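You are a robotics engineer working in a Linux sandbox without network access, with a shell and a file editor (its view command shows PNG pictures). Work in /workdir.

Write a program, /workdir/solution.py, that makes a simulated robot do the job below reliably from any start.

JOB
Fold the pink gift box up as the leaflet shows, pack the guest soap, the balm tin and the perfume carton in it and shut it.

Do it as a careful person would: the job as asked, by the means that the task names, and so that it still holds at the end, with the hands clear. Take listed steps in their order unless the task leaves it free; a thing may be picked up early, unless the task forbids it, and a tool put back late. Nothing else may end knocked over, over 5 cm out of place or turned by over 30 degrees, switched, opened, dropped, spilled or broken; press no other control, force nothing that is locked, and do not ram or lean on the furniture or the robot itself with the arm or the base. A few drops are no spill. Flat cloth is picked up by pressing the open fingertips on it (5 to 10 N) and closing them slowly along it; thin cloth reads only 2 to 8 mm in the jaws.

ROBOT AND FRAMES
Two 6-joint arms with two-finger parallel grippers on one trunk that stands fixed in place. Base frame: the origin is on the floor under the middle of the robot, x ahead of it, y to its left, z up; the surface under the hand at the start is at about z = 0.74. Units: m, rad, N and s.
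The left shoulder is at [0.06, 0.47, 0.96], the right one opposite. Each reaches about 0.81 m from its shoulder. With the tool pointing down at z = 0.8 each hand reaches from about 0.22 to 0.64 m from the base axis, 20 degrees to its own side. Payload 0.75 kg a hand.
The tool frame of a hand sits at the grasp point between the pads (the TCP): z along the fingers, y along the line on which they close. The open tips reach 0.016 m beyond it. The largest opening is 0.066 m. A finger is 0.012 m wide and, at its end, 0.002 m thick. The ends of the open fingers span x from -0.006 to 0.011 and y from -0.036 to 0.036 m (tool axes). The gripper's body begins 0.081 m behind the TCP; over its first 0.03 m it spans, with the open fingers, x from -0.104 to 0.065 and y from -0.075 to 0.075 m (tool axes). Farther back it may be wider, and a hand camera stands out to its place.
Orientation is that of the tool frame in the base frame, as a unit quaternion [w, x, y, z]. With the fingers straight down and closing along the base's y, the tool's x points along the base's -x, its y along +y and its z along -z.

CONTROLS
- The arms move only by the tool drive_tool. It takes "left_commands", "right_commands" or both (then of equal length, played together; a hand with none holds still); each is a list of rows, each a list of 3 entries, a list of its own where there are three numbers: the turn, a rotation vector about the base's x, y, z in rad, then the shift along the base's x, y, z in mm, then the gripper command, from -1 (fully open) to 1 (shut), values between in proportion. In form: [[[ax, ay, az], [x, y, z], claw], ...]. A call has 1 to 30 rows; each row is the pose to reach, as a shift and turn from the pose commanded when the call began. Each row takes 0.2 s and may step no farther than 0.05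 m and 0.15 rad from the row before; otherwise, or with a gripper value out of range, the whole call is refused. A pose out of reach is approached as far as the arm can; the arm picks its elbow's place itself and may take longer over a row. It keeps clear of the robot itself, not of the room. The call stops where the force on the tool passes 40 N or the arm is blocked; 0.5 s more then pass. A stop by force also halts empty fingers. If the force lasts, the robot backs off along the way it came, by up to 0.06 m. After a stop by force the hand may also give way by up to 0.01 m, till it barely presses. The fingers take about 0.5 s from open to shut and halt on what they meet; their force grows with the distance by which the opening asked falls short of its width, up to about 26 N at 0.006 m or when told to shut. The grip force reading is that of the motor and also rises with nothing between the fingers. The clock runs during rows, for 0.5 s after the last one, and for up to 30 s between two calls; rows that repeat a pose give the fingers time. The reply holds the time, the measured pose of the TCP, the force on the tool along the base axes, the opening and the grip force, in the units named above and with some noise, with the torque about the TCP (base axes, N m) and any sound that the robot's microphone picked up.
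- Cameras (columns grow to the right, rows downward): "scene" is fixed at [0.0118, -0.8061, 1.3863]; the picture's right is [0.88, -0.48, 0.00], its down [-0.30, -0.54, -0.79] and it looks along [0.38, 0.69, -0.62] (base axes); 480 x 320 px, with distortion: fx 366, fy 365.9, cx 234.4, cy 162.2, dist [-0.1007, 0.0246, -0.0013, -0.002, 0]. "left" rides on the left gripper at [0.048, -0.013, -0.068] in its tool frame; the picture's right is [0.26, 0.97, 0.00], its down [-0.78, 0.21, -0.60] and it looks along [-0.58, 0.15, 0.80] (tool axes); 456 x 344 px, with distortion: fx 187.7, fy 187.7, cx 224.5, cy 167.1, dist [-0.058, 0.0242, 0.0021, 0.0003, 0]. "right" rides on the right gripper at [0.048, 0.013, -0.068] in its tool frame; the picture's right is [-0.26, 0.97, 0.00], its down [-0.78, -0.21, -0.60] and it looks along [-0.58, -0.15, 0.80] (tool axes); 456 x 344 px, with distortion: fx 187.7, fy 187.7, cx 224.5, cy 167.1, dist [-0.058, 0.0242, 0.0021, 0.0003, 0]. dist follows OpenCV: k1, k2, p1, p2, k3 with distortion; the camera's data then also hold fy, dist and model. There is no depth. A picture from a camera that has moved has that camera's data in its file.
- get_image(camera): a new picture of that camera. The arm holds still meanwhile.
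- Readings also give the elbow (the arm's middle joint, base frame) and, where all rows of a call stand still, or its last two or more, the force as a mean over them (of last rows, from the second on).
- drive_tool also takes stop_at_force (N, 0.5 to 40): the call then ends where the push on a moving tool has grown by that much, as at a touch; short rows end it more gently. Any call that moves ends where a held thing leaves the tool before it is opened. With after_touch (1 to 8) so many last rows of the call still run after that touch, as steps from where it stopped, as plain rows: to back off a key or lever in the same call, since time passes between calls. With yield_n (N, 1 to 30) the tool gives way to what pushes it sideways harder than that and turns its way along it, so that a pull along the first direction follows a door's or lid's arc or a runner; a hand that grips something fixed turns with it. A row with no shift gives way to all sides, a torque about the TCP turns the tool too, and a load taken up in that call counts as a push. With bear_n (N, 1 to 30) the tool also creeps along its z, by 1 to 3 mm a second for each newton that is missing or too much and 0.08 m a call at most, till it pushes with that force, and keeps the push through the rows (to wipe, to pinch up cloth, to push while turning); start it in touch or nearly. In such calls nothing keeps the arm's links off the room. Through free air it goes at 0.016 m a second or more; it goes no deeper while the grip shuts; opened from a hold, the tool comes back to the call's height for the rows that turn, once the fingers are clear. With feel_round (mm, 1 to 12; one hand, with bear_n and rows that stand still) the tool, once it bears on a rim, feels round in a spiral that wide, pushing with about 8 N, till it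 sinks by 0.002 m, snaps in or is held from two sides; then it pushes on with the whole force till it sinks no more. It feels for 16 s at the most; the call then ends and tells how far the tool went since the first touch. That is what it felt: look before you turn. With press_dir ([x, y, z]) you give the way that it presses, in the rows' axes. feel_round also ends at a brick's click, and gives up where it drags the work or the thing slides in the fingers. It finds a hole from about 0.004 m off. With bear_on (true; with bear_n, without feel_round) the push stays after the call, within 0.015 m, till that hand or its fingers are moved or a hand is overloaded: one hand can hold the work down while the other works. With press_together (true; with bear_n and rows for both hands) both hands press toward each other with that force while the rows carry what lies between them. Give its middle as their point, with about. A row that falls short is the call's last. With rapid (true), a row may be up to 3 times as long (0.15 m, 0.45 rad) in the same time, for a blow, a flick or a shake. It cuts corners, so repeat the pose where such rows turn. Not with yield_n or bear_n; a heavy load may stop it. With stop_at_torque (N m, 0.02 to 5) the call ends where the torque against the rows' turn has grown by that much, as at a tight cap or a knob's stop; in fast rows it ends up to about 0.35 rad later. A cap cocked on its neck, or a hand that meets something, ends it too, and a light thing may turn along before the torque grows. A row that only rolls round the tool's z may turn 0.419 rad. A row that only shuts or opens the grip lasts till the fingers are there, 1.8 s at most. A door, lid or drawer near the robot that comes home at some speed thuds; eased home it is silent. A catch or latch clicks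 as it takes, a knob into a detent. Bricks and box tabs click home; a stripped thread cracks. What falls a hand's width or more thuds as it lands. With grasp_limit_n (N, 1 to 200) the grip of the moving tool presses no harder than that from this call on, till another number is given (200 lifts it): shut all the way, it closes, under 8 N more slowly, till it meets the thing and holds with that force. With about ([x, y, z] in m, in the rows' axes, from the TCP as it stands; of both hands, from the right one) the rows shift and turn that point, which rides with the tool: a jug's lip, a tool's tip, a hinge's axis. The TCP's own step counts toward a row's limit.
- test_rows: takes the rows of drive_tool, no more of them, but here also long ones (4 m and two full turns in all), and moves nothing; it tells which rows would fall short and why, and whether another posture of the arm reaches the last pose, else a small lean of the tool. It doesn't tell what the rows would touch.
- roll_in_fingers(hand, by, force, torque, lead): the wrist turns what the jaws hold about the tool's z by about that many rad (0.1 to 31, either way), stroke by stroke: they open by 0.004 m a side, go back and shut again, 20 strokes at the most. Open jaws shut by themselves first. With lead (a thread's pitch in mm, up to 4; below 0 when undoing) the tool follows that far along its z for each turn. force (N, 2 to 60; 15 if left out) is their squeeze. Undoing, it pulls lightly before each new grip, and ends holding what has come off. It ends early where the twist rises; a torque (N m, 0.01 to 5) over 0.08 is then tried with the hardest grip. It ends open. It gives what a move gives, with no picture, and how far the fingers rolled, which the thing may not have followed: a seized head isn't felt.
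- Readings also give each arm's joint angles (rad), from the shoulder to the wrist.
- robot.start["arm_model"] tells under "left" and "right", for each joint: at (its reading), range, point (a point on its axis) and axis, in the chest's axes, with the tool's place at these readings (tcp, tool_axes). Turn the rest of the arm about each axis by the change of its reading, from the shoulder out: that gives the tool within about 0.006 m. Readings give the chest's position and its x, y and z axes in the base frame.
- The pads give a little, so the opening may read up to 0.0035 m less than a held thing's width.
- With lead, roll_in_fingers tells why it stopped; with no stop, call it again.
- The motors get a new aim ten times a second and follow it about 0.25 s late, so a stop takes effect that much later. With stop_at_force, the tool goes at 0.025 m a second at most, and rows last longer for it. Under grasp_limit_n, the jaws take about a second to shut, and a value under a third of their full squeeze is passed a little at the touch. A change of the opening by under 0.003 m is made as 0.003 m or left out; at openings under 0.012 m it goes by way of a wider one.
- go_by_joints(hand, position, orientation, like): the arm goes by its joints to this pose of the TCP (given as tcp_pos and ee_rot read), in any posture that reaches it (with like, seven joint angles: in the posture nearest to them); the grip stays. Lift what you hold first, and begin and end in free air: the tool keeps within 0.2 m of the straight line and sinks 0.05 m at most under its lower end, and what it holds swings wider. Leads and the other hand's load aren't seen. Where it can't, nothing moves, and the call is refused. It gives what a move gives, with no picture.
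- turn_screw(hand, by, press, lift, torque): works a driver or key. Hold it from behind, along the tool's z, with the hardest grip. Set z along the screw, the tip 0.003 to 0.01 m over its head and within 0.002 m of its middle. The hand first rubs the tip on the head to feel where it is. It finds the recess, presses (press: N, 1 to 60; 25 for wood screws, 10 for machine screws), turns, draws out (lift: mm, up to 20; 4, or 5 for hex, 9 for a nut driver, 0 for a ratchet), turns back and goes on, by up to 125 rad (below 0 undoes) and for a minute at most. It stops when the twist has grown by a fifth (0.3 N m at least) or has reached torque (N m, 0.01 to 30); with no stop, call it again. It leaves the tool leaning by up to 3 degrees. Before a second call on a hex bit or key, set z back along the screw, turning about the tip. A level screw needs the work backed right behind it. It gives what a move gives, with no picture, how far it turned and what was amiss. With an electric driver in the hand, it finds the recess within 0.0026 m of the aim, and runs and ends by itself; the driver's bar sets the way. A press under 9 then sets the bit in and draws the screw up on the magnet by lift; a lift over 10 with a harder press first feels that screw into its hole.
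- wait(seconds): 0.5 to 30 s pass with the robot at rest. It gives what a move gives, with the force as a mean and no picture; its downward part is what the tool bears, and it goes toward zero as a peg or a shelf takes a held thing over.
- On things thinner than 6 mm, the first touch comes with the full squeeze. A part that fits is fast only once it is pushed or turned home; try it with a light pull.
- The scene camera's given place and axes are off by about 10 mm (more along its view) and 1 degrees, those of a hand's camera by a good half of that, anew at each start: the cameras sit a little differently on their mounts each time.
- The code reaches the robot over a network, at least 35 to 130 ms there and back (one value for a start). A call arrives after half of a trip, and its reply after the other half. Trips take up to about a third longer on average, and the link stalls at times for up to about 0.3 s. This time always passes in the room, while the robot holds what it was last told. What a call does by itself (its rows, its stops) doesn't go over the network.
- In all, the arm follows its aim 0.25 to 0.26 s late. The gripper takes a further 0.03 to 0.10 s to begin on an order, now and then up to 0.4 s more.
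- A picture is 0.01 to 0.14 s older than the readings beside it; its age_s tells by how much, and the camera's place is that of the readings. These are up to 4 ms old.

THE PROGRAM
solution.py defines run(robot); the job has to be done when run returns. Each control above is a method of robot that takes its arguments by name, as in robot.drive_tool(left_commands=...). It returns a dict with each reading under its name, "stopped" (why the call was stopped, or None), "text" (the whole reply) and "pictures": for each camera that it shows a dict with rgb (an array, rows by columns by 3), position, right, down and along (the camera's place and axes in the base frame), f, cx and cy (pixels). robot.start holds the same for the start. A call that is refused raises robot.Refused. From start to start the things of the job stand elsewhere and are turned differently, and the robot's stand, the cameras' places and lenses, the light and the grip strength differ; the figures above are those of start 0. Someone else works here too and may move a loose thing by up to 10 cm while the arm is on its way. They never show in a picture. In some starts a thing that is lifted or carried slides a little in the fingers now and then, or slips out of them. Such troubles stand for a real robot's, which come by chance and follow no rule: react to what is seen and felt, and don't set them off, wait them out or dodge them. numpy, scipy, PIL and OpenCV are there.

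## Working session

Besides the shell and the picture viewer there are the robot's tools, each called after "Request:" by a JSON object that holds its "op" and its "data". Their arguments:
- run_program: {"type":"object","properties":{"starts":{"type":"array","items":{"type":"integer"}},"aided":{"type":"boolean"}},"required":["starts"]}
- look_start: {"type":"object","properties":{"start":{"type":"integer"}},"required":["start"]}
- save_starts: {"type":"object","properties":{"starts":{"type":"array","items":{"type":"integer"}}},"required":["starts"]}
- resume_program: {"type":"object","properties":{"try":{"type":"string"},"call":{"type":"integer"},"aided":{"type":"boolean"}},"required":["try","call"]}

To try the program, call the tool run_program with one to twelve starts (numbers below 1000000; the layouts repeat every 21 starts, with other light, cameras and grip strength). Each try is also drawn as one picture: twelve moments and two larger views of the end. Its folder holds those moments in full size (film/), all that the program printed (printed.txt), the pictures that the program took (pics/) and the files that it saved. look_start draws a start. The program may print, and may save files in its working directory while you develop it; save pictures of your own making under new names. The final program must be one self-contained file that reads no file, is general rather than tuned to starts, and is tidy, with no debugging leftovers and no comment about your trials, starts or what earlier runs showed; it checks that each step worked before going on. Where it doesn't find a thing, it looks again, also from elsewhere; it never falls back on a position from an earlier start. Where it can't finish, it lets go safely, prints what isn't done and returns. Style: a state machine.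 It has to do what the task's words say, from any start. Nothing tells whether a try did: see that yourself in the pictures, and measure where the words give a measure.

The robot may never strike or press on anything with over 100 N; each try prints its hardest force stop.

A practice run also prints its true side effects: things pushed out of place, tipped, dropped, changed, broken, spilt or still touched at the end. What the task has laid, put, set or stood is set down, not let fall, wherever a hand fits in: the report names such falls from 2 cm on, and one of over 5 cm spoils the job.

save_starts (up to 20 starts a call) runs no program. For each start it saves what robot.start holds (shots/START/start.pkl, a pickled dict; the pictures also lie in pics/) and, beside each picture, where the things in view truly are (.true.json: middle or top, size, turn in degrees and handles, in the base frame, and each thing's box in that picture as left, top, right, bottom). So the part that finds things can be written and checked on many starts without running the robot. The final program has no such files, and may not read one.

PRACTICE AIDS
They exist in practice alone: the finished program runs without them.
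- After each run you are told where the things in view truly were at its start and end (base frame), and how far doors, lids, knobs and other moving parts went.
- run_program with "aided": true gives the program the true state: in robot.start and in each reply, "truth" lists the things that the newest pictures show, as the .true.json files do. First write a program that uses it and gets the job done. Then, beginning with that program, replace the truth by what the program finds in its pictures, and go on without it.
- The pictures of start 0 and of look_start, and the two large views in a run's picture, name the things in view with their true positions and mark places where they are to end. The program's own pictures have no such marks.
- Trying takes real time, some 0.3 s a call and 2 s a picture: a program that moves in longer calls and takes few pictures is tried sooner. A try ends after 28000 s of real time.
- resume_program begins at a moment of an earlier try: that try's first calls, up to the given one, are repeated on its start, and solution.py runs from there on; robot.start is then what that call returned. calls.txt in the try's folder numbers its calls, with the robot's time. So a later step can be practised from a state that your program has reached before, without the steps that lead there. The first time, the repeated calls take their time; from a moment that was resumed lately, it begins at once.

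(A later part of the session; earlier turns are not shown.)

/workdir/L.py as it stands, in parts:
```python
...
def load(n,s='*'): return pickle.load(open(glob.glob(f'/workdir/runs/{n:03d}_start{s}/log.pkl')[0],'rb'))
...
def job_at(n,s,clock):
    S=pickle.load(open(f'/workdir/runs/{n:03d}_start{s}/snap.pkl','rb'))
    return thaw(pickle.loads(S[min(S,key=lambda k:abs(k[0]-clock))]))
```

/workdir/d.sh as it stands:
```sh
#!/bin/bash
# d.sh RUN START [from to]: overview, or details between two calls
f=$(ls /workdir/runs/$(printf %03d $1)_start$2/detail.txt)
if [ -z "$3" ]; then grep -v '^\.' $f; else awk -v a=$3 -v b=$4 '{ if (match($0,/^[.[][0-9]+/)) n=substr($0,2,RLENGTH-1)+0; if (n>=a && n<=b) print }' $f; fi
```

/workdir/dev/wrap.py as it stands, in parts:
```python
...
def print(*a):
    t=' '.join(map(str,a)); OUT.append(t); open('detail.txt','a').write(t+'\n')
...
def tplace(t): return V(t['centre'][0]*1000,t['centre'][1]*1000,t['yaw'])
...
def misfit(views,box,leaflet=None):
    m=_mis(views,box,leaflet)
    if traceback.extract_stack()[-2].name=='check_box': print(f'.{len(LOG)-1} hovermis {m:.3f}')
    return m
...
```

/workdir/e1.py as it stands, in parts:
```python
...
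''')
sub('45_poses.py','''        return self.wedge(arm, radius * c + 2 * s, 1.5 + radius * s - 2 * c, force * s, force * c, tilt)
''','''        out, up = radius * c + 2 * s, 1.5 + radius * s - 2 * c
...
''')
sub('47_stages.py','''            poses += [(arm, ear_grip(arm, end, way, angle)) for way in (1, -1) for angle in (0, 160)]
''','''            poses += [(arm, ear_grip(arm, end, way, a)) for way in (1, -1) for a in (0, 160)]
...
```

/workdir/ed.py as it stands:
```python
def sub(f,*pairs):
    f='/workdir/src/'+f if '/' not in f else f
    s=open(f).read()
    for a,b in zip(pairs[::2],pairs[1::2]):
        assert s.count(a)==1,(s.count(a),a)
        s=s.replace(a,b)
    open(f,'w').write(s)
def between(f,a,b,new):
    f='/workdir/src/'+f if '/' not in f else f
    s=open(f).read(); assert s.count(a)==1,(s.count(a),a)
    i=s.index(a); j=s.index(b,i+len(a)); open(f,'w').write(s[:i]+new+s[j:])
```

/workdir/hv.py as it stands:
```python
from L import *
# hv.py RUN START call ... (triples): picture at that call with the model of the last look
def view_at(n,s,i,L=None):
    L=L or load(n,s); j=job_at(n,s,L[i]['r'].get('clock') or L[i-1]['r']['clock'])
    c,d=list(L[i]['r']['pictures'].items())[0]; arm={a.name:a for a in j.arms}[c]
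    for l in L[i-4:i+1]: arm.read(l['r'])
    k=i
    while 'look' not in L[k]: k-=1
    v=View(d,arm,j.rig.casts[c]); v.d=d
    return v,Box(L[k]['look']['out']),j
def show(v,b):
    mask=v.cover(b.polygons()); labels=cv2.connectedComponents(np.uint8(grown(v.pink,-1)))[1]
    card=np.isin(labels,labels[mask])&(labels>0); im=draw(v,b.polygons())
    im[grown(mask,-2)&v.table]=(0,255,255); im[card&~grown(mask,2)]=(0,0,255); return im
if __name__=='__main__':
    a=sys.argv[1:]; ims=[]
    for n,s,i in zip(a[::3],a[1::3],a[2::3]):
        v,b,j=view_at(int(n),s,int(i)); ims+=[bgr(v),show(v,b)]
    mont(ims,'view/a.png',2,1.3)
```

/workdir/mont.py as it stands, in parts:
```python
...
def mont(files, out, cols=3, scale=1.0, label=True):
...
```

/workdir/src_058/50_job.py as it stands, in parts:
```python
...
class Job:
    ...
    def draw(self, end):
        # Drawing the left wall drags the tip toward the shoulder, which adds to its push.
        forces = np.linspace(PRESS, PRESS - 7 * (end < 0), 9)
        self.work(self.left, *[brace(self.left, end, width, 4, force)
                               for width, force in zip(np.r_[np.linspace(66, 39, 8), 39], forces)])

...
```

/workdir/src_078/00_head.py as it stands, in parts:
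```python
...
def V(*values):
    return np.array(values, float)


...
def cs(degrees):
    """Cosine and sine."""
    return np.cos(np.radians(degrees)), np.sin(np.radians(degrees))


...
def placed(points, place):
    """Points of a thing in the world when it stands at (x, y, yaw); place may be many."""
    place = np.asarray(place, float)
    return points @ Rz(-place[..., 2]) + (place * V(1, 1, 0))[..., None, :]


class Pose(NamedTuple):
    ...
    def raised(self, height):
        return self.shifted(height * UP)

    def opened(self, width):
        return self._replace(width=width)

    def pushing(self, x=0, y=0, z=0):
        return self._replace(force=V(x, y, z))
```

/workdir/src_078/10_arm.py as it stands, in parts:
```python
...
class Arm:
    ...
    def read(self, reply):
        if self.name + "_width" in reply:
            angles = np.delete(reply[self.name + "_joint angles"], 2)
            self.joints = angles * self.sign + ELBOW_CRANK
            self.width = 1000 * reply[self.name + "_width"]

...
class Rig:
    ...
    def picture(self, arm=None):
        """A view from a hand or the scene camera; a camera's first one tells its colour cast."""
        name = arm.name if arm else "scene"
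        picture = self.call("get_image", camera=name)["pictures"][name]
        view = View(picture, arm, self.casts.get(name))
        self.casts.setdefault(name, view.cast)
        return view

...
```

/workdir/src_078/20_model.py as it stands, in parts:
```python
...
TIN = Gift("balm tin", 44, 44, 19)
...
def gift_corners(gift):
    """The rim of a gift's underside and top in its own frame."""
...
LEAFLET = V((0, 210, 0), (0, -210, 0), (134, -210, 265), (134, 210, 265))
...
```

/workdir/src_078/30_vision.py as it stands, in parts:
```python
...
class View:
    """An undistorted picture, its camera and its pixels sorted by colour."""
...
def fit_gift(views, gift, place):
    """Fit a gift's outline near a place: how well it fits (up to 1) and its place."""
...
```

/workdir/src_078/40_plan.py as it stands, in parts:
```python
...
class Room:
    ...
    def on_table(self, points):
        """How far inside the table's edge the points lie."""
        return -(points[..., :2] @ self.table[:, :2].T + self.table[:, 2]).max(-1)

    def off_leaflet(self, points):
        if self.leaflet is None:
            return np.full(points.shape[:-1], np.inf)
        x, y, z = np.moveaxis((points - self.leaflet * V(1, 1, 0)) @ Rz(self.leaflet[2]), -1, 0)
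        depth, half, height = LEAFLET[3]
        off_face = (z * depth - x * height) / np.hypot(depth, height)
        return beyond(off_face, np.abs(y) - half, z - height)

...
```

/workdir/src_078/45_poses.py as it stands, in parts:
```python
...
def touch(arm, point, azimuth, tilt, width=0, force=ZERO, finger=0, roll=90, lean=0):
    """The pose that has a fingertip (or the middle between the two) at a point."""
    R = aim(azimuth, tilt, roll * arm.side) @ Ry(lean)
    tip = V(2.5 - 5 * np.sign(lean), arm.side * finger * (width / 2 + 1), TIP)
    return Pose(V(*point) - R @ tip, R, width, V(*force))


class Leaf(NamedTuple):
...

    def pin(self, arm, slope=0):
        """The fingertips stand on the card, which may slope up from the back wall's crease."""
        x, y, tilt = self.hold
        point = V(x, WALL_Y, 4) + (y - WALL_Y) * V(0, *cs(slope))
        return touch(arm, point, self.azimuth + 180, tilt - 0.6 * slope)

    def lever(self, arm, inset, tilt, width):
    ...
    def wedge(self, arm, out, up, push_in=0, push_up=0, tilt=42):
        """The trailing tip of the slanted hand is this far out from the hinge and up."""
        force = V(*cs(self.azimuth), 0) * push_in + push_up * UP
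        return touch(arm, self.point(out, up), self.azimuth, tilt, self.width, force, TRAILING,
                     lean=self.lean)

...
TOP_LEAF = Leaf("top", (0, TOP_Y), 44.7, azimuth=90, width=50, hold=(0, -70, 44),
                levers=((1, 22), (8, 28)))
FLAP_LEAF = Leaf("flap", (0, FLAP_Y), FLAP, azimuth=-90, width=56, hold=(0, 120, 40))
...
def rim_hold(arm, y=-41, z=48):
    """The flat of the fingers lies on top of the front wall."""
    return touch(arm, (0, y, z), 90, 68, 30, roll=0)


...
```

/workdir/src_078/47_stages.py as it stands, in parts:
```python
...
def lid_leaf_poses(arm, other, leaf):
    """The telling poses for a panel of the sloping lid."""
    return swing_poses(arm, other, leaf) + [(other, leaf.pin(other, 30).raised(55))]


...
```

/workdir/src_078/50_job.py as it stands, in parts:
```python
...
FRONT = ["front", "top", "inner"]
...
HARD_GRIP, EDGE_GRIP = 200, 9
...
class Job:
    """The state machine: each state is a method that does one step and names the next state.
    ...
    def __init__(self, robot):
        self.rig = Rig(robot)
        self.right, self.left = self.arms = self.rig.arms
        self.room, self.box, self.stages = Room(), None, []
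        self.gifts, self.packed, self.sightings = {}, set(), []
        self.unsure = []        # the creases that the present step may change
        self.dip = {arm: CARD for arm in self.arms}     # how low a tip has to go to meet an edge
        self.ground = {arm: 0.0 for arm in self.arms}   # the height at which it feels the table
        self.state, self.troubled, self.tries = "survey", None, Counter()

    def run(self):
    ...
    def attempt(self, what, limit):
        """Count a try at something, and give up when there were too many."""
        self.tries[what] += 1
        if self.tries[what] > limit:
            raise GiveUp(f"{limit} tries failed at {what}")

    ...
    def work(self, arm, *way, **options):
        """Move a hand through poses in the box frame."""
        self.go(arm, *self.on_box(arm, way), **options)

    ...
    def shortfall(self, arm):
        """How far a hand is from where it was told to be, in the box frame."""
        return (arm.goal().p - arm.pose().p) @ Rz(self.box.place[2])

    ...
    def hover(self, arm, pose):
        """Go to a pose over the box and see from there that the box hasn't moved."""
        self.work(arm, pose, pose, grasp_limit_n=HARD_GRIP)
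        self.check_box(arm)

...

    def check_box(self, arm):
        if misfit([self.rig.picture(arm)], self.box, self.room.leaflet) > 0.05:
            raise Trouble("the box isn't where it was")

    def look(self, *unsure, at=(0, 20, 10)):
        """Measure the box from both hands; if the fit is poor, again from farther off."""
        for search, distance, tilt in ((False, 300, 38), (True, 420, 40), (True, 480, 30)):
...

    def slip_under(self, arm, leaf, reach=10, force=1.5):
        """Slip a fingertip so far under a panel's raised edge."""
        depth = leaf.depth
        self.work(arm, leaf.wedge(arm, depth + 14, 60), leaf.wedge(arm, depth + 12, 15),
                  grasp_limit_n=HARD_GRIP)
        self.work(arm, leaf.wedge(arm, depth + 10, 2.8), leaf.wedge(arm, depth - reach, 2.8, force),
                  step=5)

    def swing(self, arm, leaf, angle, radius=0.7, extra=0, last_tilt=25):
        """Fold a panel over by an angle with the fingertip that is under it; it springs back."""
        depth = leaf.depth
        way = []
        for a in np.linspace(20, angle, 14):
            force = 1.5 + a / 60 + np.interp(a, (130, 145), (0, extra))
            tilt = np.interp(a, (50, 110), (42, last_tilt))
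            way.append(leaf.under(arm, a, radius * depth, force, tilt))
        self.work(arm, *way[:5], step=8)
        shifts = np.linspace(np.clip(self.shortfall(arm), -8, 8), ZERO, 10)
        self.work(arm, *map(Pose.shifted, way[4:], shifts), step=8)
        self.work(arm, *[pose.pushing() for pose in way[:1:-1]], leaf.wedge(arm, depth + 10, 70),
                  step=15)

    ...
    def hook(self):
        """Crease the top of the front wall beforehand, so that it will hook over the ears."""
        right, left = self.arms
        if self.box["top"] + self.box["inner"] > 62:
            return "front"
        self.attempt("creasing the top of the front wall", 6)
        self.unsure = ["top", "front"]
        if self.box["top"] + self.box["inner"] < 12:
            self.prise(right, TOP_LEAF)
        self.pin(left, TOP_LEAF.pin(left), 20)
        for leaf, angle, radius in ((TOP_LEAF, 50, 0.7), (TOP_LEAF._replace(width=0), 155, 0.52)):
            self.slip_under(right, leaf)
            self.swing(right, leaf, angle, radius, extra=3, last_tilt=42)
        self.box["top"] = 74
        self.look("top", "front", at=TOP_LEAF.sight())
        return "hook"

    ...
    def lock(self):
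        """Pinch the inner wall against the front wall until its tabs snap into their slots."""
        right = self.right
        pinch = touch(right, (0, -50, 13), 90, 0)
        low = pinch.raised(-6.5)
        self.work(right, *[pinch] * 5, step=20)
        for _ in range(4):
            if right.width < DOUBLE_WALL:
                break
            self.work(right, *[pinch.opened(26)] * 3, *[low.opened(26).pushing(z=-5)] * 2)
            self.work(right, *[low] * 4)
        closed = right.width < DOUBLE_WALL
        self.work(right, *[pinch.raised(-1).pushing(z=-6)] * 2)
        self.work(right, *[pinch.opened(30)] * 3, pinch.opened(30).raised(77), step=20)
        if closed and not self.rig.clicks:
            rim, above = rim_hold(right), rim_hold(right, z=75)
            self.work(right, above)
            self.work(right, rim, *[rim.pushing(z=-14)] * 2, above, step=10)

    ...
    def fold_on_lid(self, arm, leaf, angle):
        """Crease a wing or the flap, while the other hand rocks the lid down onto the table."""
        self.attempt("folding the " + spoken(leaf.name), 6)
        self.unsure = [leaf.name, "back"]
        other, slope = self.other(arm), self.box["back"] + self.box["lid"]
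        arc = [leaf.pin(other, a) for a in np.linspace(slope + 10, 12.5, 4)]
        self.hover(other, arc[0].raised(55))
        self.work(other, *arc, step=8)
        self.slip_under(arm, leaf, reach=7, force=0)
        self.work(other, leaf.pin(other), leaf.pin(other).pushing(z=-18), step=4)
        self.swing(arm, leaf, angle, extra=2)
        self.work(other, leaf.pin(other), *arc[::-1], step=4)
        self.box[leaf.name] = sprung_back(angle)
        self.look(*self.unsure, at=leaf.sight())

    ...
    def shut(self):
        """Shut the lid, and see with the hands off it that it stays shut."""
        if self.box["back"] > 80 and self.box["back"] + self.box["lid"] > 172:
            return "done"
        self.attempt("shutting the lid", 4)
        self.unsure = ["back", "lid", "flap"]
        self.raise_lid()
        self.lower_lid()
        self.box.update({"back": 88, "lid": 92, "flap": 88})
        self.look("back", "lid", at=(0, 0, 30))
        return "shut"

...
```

```bash
cd /workdir && python3 - <<'P'
from ed import *
sub('45_poses.py',
'''    def pin(self, arm, slope=0):
''','''    def pin(self, arm, slope=0, steeper=0):
''',
'''        return touch(arm, point, self.azimuth + 180, tilt - 0.6 * slope)
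''',
'''        return touch(arm, point, self.azimuth + 180, tilt - steeper)

    def over_slope(self, arm):
        """Where the pinning hand waits over the sloping lid."""
        return self.pin(arm, 30, 18).raised(55)
''',
'levers=((1, 22), (8, 28)))','levers=((5, 21), (12, 27)))')
sub('47_stages.py','[(other, leaf.pin(other, 30).raised(55))]','[(other, leaf.over_slope(other))]')
sub('50_job.py',
'''    def check_box(self, arm):
        if misfit([self.rig.picture(arm)], self.box, self.room.leaflet) > 0.05:
''',
'''    def check_box(self, arm):
        """See that the box hasn't moved; each alarm in a state makes the test more lenient."""
        limit = 0.05 + 0.03 * self.alarms[self.state]
        if misfit([self.rig.picture(arm)], self.box, self.room.leaflet) > limit:
            self.alarms[self.state] += 1
''',
'''        self.state, self.troubled, self.tries = "survey", None, Counter()
''',
'''        self.state, self.troubled = "survey", None
        self.tries, self.alarms = Counter(), Counter()
''',
'''            way.append(leaf.under(arm, a, radius * depth, force, tilt))
''',
'''            share = np.interp(a, (45, 90), (0.7, radius))
            way.append(leaf.under(arm, a, share * depth, force, tilt))
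''',
'''        for leaf, angle, radius in ((TOP_LEAF, 50, 0.7), (TOP_LEAF._replace(width=0), 155, 0.52)):
            self.slip_under(right, leaf)
            self.swing(right, leaf, angle, radius, extra=3, last_tilt=42)
''',
'''        self.slip_under(right, TOP_LEAF)
        self.swing(right, TOP_LEAF, 50)
        narrow = TOP_LEAF._replace(width=0)
        self.slip_under(right, narrow, height=7, force=0.5)
        self.swing(right, narrow, 155, radius=0.52, extra=3, last_tilt=42)
''',
'*[pinch.opened(30)] * 3, pinch.opened(30).raised(77)','*[pinch.opened(60)] * 4, pinch.opened(60).raised(77)',
'''        arc = [leaf.pin(other, a) for a in np.linspace(slope + 10, 12.5, 4)]
        self.hover(other, arc[0].raised(55))
''',
'''        arc = [leaf.pin(other, a, 7) for a in np.linspace(slope + 10, 12, 4)]
        self.hover(other, leaf.over_slope(other))
''',
'reach=7, force=0)','height=7, force=0)',
'''        self.work(other, leaf.pin(other), *arc[::-1], step=4)
''',
'''        self.work(other, leaf.pin(other), *arc[::-1], step=4)
        self.work(other, leaf.over_slope(other))
''',
'self.attempt("shutting the lid", 4)','self.attempt("shutting the lid", 6)')
between('50_job.py','    def slip_under(','    def swing(','''    def slip_under(self, arm, leaf, height=3, force=1.5):
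        """Slip a fingertip under a panel's raised edge; a little higher if it drags."""
        depth = leaf.depth
        self.work(arm, leaf.wedge(arm, depth + 14, 60), leaf.wedge(arm, depth + 12, 15),
                  grasp_limit_n=HARD_GRIP)
        under = leaf.wedge(arm, depth - 10, height, force)
        self.work(arm, leaf.wedge(arm, depth + 10, height), under, step=5)
        if self.shortfall(arm)[:2] @ cs(leaf.azimuth) > 6:
            self.work(arm, *[under.raised(2)] * 2)

''')
P
awk 'length>100' src/*.py; grep -c over_slope src/*.py
cat > dev/x1.py <<'P'
FROM='079_start1053'; AT='test'
def test(self):
    r=self.right; rim,above=rim_hold(r),rim_hold(r,z=75)
    self.work(r,above); self.work(r,rim,step=10)
    for f in (7,14,20): self.work(r,*[rim.pushing(z=-f)]*2)
    self.work(r,above)
    self.look(*FRONT)
    return 'done'
Job.test=test
P
./mk.sh src/*.py dev/wrap.py dev/x1.py; ./d.sh 79 1026 30 140 | cut -c1-150 | grep -v -E "rest:|let_go|look:|LOOK" | head -60
```

```text
src/00_head.py:0
src/10_arm.py:0
src/20_model.py:0
src/30_vision.py:0
src/40_plan.py:0
src/45_poses.py:1
src/47_stages.py:1
src/50_job.py:2
  CAL [12] 1.07 [-7.2  3.1  0.2] [-1.4 -0.4  0.3  4.1  2.4 -1.1] [ 1.  -0.6 -0.3 -3.1  2.6  3.2]
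  GIFT guest soap [554.3 324.6 -14.5] [-5.7  1.6 -1.5]
  GIFT perfume carton [ 396. -299.  -44.] [-8.  4.  1.]
  GIFT balm tin [463.9 222.2  -7. ] [-6.1  5.2 65. ]
[32] 44.5 clear
.32 pick:1604 l[-157.4 -191.4 78.5] e[-0.9 1.6 0.7] w65.9 |
  GIFT balm tin [466.6 215.6   3.5] [-3.4 -1.4 75.5]
.34 pick:1614 l[-155.6 -186.6 8.9] e[0.7 -0.7 1.2] w61.9 |
.35 pick:1617 l[-155.3 -186.7 7.9] e[1. -0.8 0.1] w42.9 |
   STOP stopped in row 11 (left hand): the held thing left the tool; the commanded pose is now the measured one ['put_aside:1663', 'put:1633', 'go:145
.38 put:1633 l[-280.7 -302.8 41.5] e[-0.7 -0.8 0.8] w0.0 |
Trouble at 'clear': stopped in row 11 (left hand): the held thing left the tool; the commanded pose is now the measured one
[39] 61.5 recover
[47] 74.2 clear
.47 pick:1604 l[-156.8 -186.3 77.8] e[-2. 0.5 0. ] w65.9 |
  GIFT balm tin None 
.49 find_gifts:1570 r[259.8 233.7 304.7] e[2.2 -0.1 4.6] w65.9 l[-16.4 -388.4 304.3] e[1.8 -1. 4.3] w65.9 |
  GIFT balm tin None 
.52 find_gifts:1570 r[192.5 88.1 300.3] e[0.1 0.4 0.2] w65.9 l[47.4 -239.2 302.4] e[0.4 2.1 2.5] w65.9 |
  GIFT balm tin None 
.55 find_gifts:1570 r[243.4 371.8 299.2] e[0.8 -0.1 -0.9] w65.9 l[-130.8 -469.1 301. ] e[0.3 -0.7 1. ] w65.9 |
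  GIFT balm tin None 
.58 find_gifts:1570 r[97. 216.4 300.7] e[-0.2 -1.5 0.6] w65.9 l[-113.4 -257.4 299. ] e[-0. -0.1 -1. ] w65.9 |
  GIFT balm tin None 
Trouble at 'clear': the balm tin is nowhere to be seen
[61] 90.7 recover
[68] 101.0 clear
.68 pick:1604 l[-157.6 -186.7 78.4] e[-2.6 0.5 0.6] w65.9 |
  GIFT balm tin None 
.70 find_gifts:1570 r[260.3 234.3 304.5] e[2.7 0.9 4.4] w65.9 l[-16.8 -389.7 304.4] e[1.5 -1.8 4.4] w65.9 |
  GIFT balm tin None 
.73 find_gifts:1570 r[192.8 88.1 301.6] e[0.5 0.8 1.6] w65.9 l[48.2 -242.5 301.2] e[1.3 -0.7 1.2] w65.9 |
  GIFT balm tin None 
.76 find_gifts:1570 r[243.2 371.5 301.9] e[0.5 0. 1.8] w65.9 l[-132.8 -469.9 299.7] e[-1.7 -1. -0.2] w65.9 |
  GIFT balm tin None 
.79 find_gifts:1570 r[97.1 215.7 300.5] e[-0.1 -1.7 0.5] w65.9 l[-110.4 -258.1 301.1] e[3.1 -0.4 1.1] w65.9 |
  GIFT balm tin None 
Trouble at 'clear': the balm tin is nowhere to be seen
[82] 117.7 recover
[89] 128.1 clear
.89 pick:1604 l[-156.9 -186.5 79.2] e[-1.7 0.7 1.4] w65.9 |
  GIFT balm tin None 
.91 find_gifts:1570 r[258. 236.2 305.4] e[1. 2.5 5.3] w65.9 l[-16.3 -388.4 304.1] e[2.1 -0.7 4.1] w65.9 |
  GIFT balm tin None 
.94 find_gifts:1570 r[192.5 87. 300.8] e[0.7 -0.6 0.8] w65.9 l[48.2 -242.9 300. ] e[1.5 -1.3 0.1] w65.9 |
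  GIFT balm tin None 
.97 find_gifts:1570 r[241.5 371.9 301.8] e[-0.4 0.1 1.7] w65.9 l[-131.2 -468.9 301. ] e[0. -0.1 1. ] w65.9 |
  GIFT balm tin None 
.100 find_gifts:1570 r[96.8 217.6 301.3] e[0.3 -0.1 1.3] w65.9 l[-112.6 -256.3 300.1] e[1.1 1.3 0.1] w65.9 |
  GIFT balm tin None 
Trouble at 'clear': the balm tin is nowhere to be seen
[103] 144.5 recover
[110] 154.7 clear
.110 pick:1604 l[-157.7 -186.1 77. ] e[-2.6 0.5 -0.7] w65.9 |
  GIFT balm tin None 
.112 find_gifts:1570 r[258.6 233.8 304.5] e[1.3 -0.5 4.4] w65.9 l[-18.4 -388.6 303.5] e[-0.1 -1.4 3.5] w65.9 |
  GIFT balm tin None 
.115 find_gifts:1570 r[192.9 88.3 301. ] e[0.8 0.2 1. ] w65.9 l[46.6 -241.3 300.5] e[-0.3 -0.3 0.6] w65.9 |
  GIFT balm tin None 
.118 find_gifts:1570 r[243.6 375.2 300.9] e[1.4 2.8 0.8] w65.9 l[-131.4 -469.1 301.2] e[-0.3 -0.9 1.2] w65.9 |
```

Request:
{"op": "resume_program", "data": {"try": "079_start1053", "call": 283, "aided": true}}

```text
start 1053: the program ran to its end; ended at 596 s after 13 calls; force stops 0; side effects: none; picture: runs/080_start1053/film.png
truly, at the start (base frame, m): pink gift box middle [0.411, -0.049, 0.741], turned 107.0 degrees; guest soap middle [0.396, 0.135, 0.749], turned -68.0 degrees; pink gift box inside top [0.41, -0.05, 0.743], turned 107.0 degrees; balm tin middle [0.52, 0.209, 0.749], turned 92.0 degrees; perfume carton middle [0.378, -0.267, 0.75], turned -158.0 degrees; pink gift box right side middle [0.379, 0.053, 0.741], turned to 0.0 degrees (shut 90.0, open 0.0); pink gift box right back ear middle [0.306, 0.03, 0.741], turned to 0.0 degrees (shut 90.0, open 0.0); pink gift box right front ear middle [0.455, 0.076, 0.741], turned to -0.0 degrees (shut 90.0, open 0.0); pink gift box right lid wing middle [0.238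, -0.003, 0.741], turned to 0.0 degrees (shut 90.0, open 0.0); pink gift box left lid wing middle [0.296, -0.187, 0.741], turned to 0.0 degrees (shut 90.0, open 0.0); pink gift box back wall middle [0.338, -0.073, 0.741], turned to -0.0 degrees (shut 90.0, open 0.0); pink gift box left back ear middle [0.371, -0.174, 0.741], turned to 0.0 degrees (shut 90.0, open 0.0); pink gift box lid middle [0.269, -0.094, 0.741], turned to -0.0 degrees (shut 90.0, open 0.0); pink gift box front wall middle [0.485, -0.026, 0.741], turned to -0.0 degrees (shut 90.0, open 0.0); pink gift box lid flap middle [0.205, -0.114, 0.741], turned to 0.0 degrees (shut 90.0, open 0.0); pink gift box wall top middle [0.508, -0.019, 0.741], turned to -0.0 degrees (shut 90.0, open 0.0)
truly, at the end (base frame, m): pink gift box middle [0.404, -0.002, 0.742], turned 4.0 degrees; guest soap middle [0.536, 0.402, 0.749], turned -89.0 degrees; pink gift box inside top [0.404, -0.001, 0.743], turned 4.0 degrees; balm tin middle [0.578, 0.302, 0.749], turned 130.0 degrees; perfume carton middle [0.354, -0.296, 0.75], turned 46.0 degrees; pink gift box lid flap middle [0.388, 0.214, 0.742], turned to 0.0 degrees (shut 90.0, open 0.0); pink gift box left lid wing middle [0.296, 0.142, 0.742], turned to 0.1 degrees (shut 90.0, open 0.0); pink gift box lid middle [0.393, 0.147, 0.742], turned to -0.0 degrees (shut 90.0, open 0.0); pink gift box left front ear middle [0.346, -0.06, 0.763], turned to 89.5 degrees (shut 90.0, open 0.0); pink gift box wall top middle [0.408, -0.056, 0.784], turned to 71.3 degrees (shut 90.0, open 0.0); pink gift box left back ear middle [0.335, 0.053, 0.763], turned to 73.8 degrees (shut 90.0, open 0.0); pink gift box right lid wing middle [0.489, 0.156, 0.742], turned to 0.1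 degrees (shut 90.0, open 0.0); pink gift box front wall middle [0.408, -0.059, 0.762], turned to 89.1 degrees (shut 90.0, open 0.0); pink gift box inner wall middle [0.407, -0.05, 0.765], turned to 102.5 degrees (shut 90.0, open 0.0); pink gift box back wall middle [0.398, 0.075, 0.742], turned to 0.0 degrees (shut 90.0, open 0.0); pink gift box left side middle [0.317, -0.009, 0.762], turned to 87.8 degrees (shut 90.0, open 0.0)
truly, parts that move: pink gift box right side turns from 90 (shut) to 0 (open) degrees: 0 at the start, 0 to 139 on the way, 87.8 at the end; pink gift box right back ear turns from 90 (shut) to 0 (open) degrees: 0 at the start, -7 to 138.8 on the way, 70.9 at the end; pink gift box right front ear turns from 90 (shut) to 0 (open) degrees: -0 at the start, -7 to 144.8 on the way, 89.5 at the end; pink gift box right lid wing turns from 90 (shut) to 0 (open) degrees: 0 at the start, 0 to 0.1 on the way, 0.1 at the end; pink gift box left lid wing turns from 90 (shut) to 0 (open) degrees: 0 at the start, 0 to 0.1 on the way, 0.1 at the end; pink gift box back wall turns from 90 (shut) to 0 (open) degrees: -0 at the start, -0.5 to 1.5 on the way, 0 at the end; pink gift box left back ear turns from 90 (shut) to 0 (open) degrees: 0 at the start, -4.6 to 143.6 on the way, 73.8 at the end; pink gift box lid turns from 90 (shut) to 0 (open) degrees: -0 at the start, -0.1 to 0.4 on the way, -0 at the end
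The box is folded, packed and shut.
calls 297 pics 2 cpu 0 clock 596.0
```

```bash
cd /workdir && ./d.sh 79 1026 118 150 | grep GIFT | grep -v None; cat > t.py <<'P'
from hv import *
L=load(79,1026); ims=[]
j=job_at(79,1026,74.2)
for i in (48,51,54,57,60):
    c,d=list(L[i]['r']['pictures'].items())[0]; arm={a.name:a for a in j.arms}[c]
    for l in L[i-4:i+1]: arm.read(l['r'])
    v=View(d,arm,j.rig.casts[c]); v.d=d; t=L[i]['truth']['balm tin']; p=tplace(t)
    if i==57: print(t, j.room.on_table(p), j.room.off_leaflet(p*V(1,1,0)), j.room.leaflet)
    print(i,c,fit_gift([v],TIN,p))
    if i in (51,57): ims.append(draw(v,[placed(gift_corners(TIN),p)[18:],placed(LEAFLET,j.room.leaflet)]))
mont(ims,'view/a.png',2,1.3)
P
python3 t.py
```

```text
  GIFT perfume carton [ 396.3 -300.9  -45.5] [-7.7  2.1 -0.5]
  GIFT perfume carton [ 399.5 -322.1   45.2] [-7.5  0.9  0.2]
48 left (np.float64(0.9668874172185431), array([508. , 312. , -42.5]))
51 left (np.float64(0.8821752265861027), array([511.5, 309.5, -54.5]))
54 left (np.float64(0.9005847953216374), array([514., 320., -77.]))
{'name': 'balm tin', 'centre': [0.51, 0.31, 0.749], 'size': [0.044, 0.044, 0.019], 'yaw': -71.0, 'tilt': 0, 'foot_top_z': [0.74, 0.759]} 283.63998086882737 152.75927721051974 [676.  110.   -1.5]
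57 left (np.float64(0.7556675062972292), array([518. , 302. , -83.8]))
60 left (np.float64(0.8583877995642701), array([507., 312., -86.]))
```

View /workdir/view/a.png

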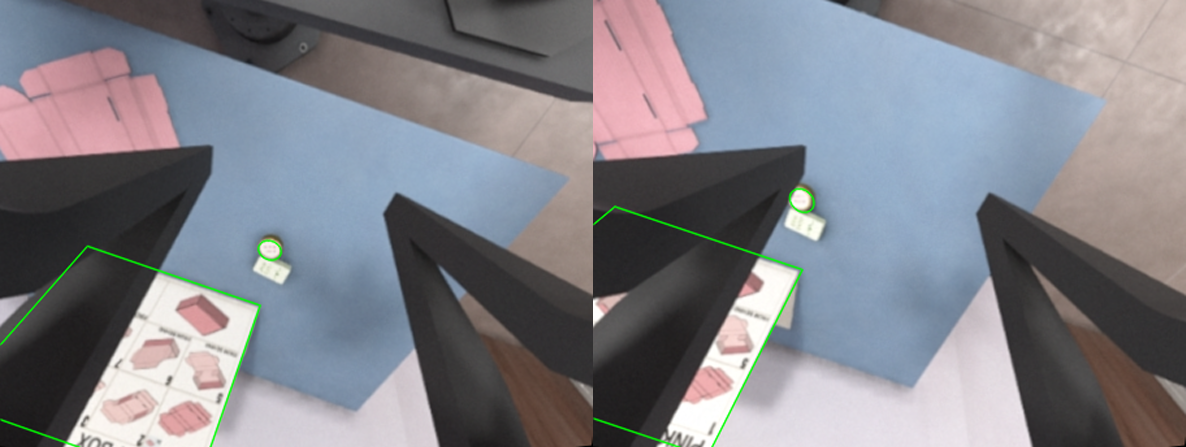

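```bash
cd /workdir && ls && cat mk.sh && cat dev/x1.py && wc -l src/*.py
```

```text
L.py
__pycache__
at.py
ba.py
cal13.pkl
cal4.pkl
cal7.pkl
cams.py
cast.py
cls.py
cz.py
d.sh
dev
dry.py
e1.py
ed.py
ez.py
fing.py
fl.py
fm.pkl
fm.py
fmax.py
gd.py
ge.py
gf.pkl
gifts.pkl
hid.py
hs.py
hv.py
je.py
lag.py
lay.py
lib.py
lv.py
mk.sh
mont.py
outline.py
pics
pl.py
replay.py
rooms.pkl
rooms.py
runs
shots
sl.py
sm.py
sol_063.py
sol_065.py
sol_075.py
sol_078.py
solution.py
src
src_058
src_064
src_065
src_075
src_078
start0
su.py
sv.py
t.py
t2.py
tr.sh
v.png
view
views.pkl
#!/bin/bash
# usage: mk.sh files... -> solution.py
python3 - "$@" <<'P'
import sys
open('/workdir/solution.py','w').write('\n\n\n'.join(t for t in (open(f).read().strip('\n') for f in sys.argv[1:]) if t)+'\n')
P
python3 -m py_compile /workdir/solution.py
FROM='079_start1053'; AT='test'
def test(self):
    r=self.right; rim,above=rim_hold(r),rim_hold(r,z=75)
    self.work(r,above); self.work(r,rim,step=10)
    for f in (7,14,20): self.work(r,*[rim.pushing(z=-f)]*2)
    self.work(r,above)
    self.look(*FRONT)
    return 'done'
Job.test=test
   115 src/00_head.py
   238 src/10_arm.py
   134 src/20_model.py
   417 src/30_vision.py
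    59 src/40_plan.py
   205 src/45_poses.py
   186 src/47_stages.py
   846 src/50_job.py
  2200 total
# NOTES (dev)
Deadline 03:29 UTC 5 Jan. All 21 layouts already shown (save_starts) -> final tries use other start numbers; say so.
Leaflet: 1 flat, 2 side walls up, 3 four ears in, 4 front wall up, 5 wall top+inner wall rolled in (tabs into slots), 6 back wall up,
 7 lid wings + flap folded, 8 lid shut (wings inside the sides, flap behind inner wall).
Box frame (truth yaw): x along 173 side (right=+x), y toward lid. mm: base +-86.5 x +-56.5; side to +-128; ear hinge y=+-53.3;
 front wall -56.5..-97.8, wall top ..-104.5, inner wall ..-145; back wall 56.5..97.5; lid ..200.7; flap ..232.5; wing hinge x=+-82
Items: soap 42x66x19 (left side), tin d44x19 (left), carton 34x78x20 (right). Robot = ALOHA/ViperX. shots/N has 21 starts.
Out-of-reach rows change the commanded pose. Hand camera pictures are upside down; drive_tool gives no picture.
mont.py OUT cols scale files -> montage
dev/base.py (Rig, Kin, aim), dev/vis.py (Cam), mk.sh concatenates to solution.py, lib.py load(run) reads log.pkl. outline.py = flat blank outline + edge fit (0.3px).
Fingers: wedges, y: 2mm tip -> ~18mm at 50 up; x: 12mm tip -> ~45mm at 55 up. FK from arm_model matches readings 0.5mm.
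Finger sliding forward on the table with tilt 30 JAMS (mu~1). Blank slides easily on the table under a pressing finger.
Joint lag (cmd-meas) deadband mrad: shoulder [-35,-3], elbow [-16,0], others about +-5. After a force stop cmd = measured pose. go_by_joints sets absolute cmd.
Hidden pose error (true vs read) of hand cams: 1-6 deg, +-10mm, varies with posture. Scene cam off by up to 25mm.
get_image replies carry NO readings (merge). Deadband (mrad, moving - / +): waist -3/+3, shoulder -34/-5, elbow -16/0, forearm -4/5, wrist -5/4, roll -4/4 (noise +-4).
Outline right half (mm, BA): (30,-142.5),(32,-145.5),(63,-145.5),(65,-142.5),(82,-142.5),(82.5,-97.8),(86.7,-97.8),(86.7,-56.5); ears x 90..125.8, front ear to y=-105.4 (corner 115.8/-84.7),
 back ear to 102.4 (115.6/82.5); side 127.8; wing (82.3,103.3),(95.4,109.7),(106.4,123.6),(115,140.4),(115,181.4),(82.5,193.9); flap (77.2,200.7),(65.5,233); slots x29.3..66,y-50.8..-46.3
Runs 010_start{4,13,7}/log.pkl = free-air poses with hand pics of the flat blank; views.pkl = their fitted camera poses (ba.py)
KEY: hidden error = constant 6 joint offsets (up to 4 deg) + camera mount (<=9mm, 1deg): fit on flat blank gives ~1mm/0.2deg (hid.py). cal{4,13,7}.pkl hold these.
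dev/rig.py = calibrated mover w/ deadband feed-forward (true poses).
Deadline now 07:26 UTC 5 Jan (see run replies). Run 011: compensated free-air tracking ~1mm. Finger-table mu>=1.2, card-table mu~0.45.
Arm stiffness: radial 3-4 N/mm, vertical ~1, tangential (waist) 0.2 -> use force feed-forward dq=K^-1 J^T F. Side wall lifted by edge friction to 8deg then slipped (push too weak/sideways).
```

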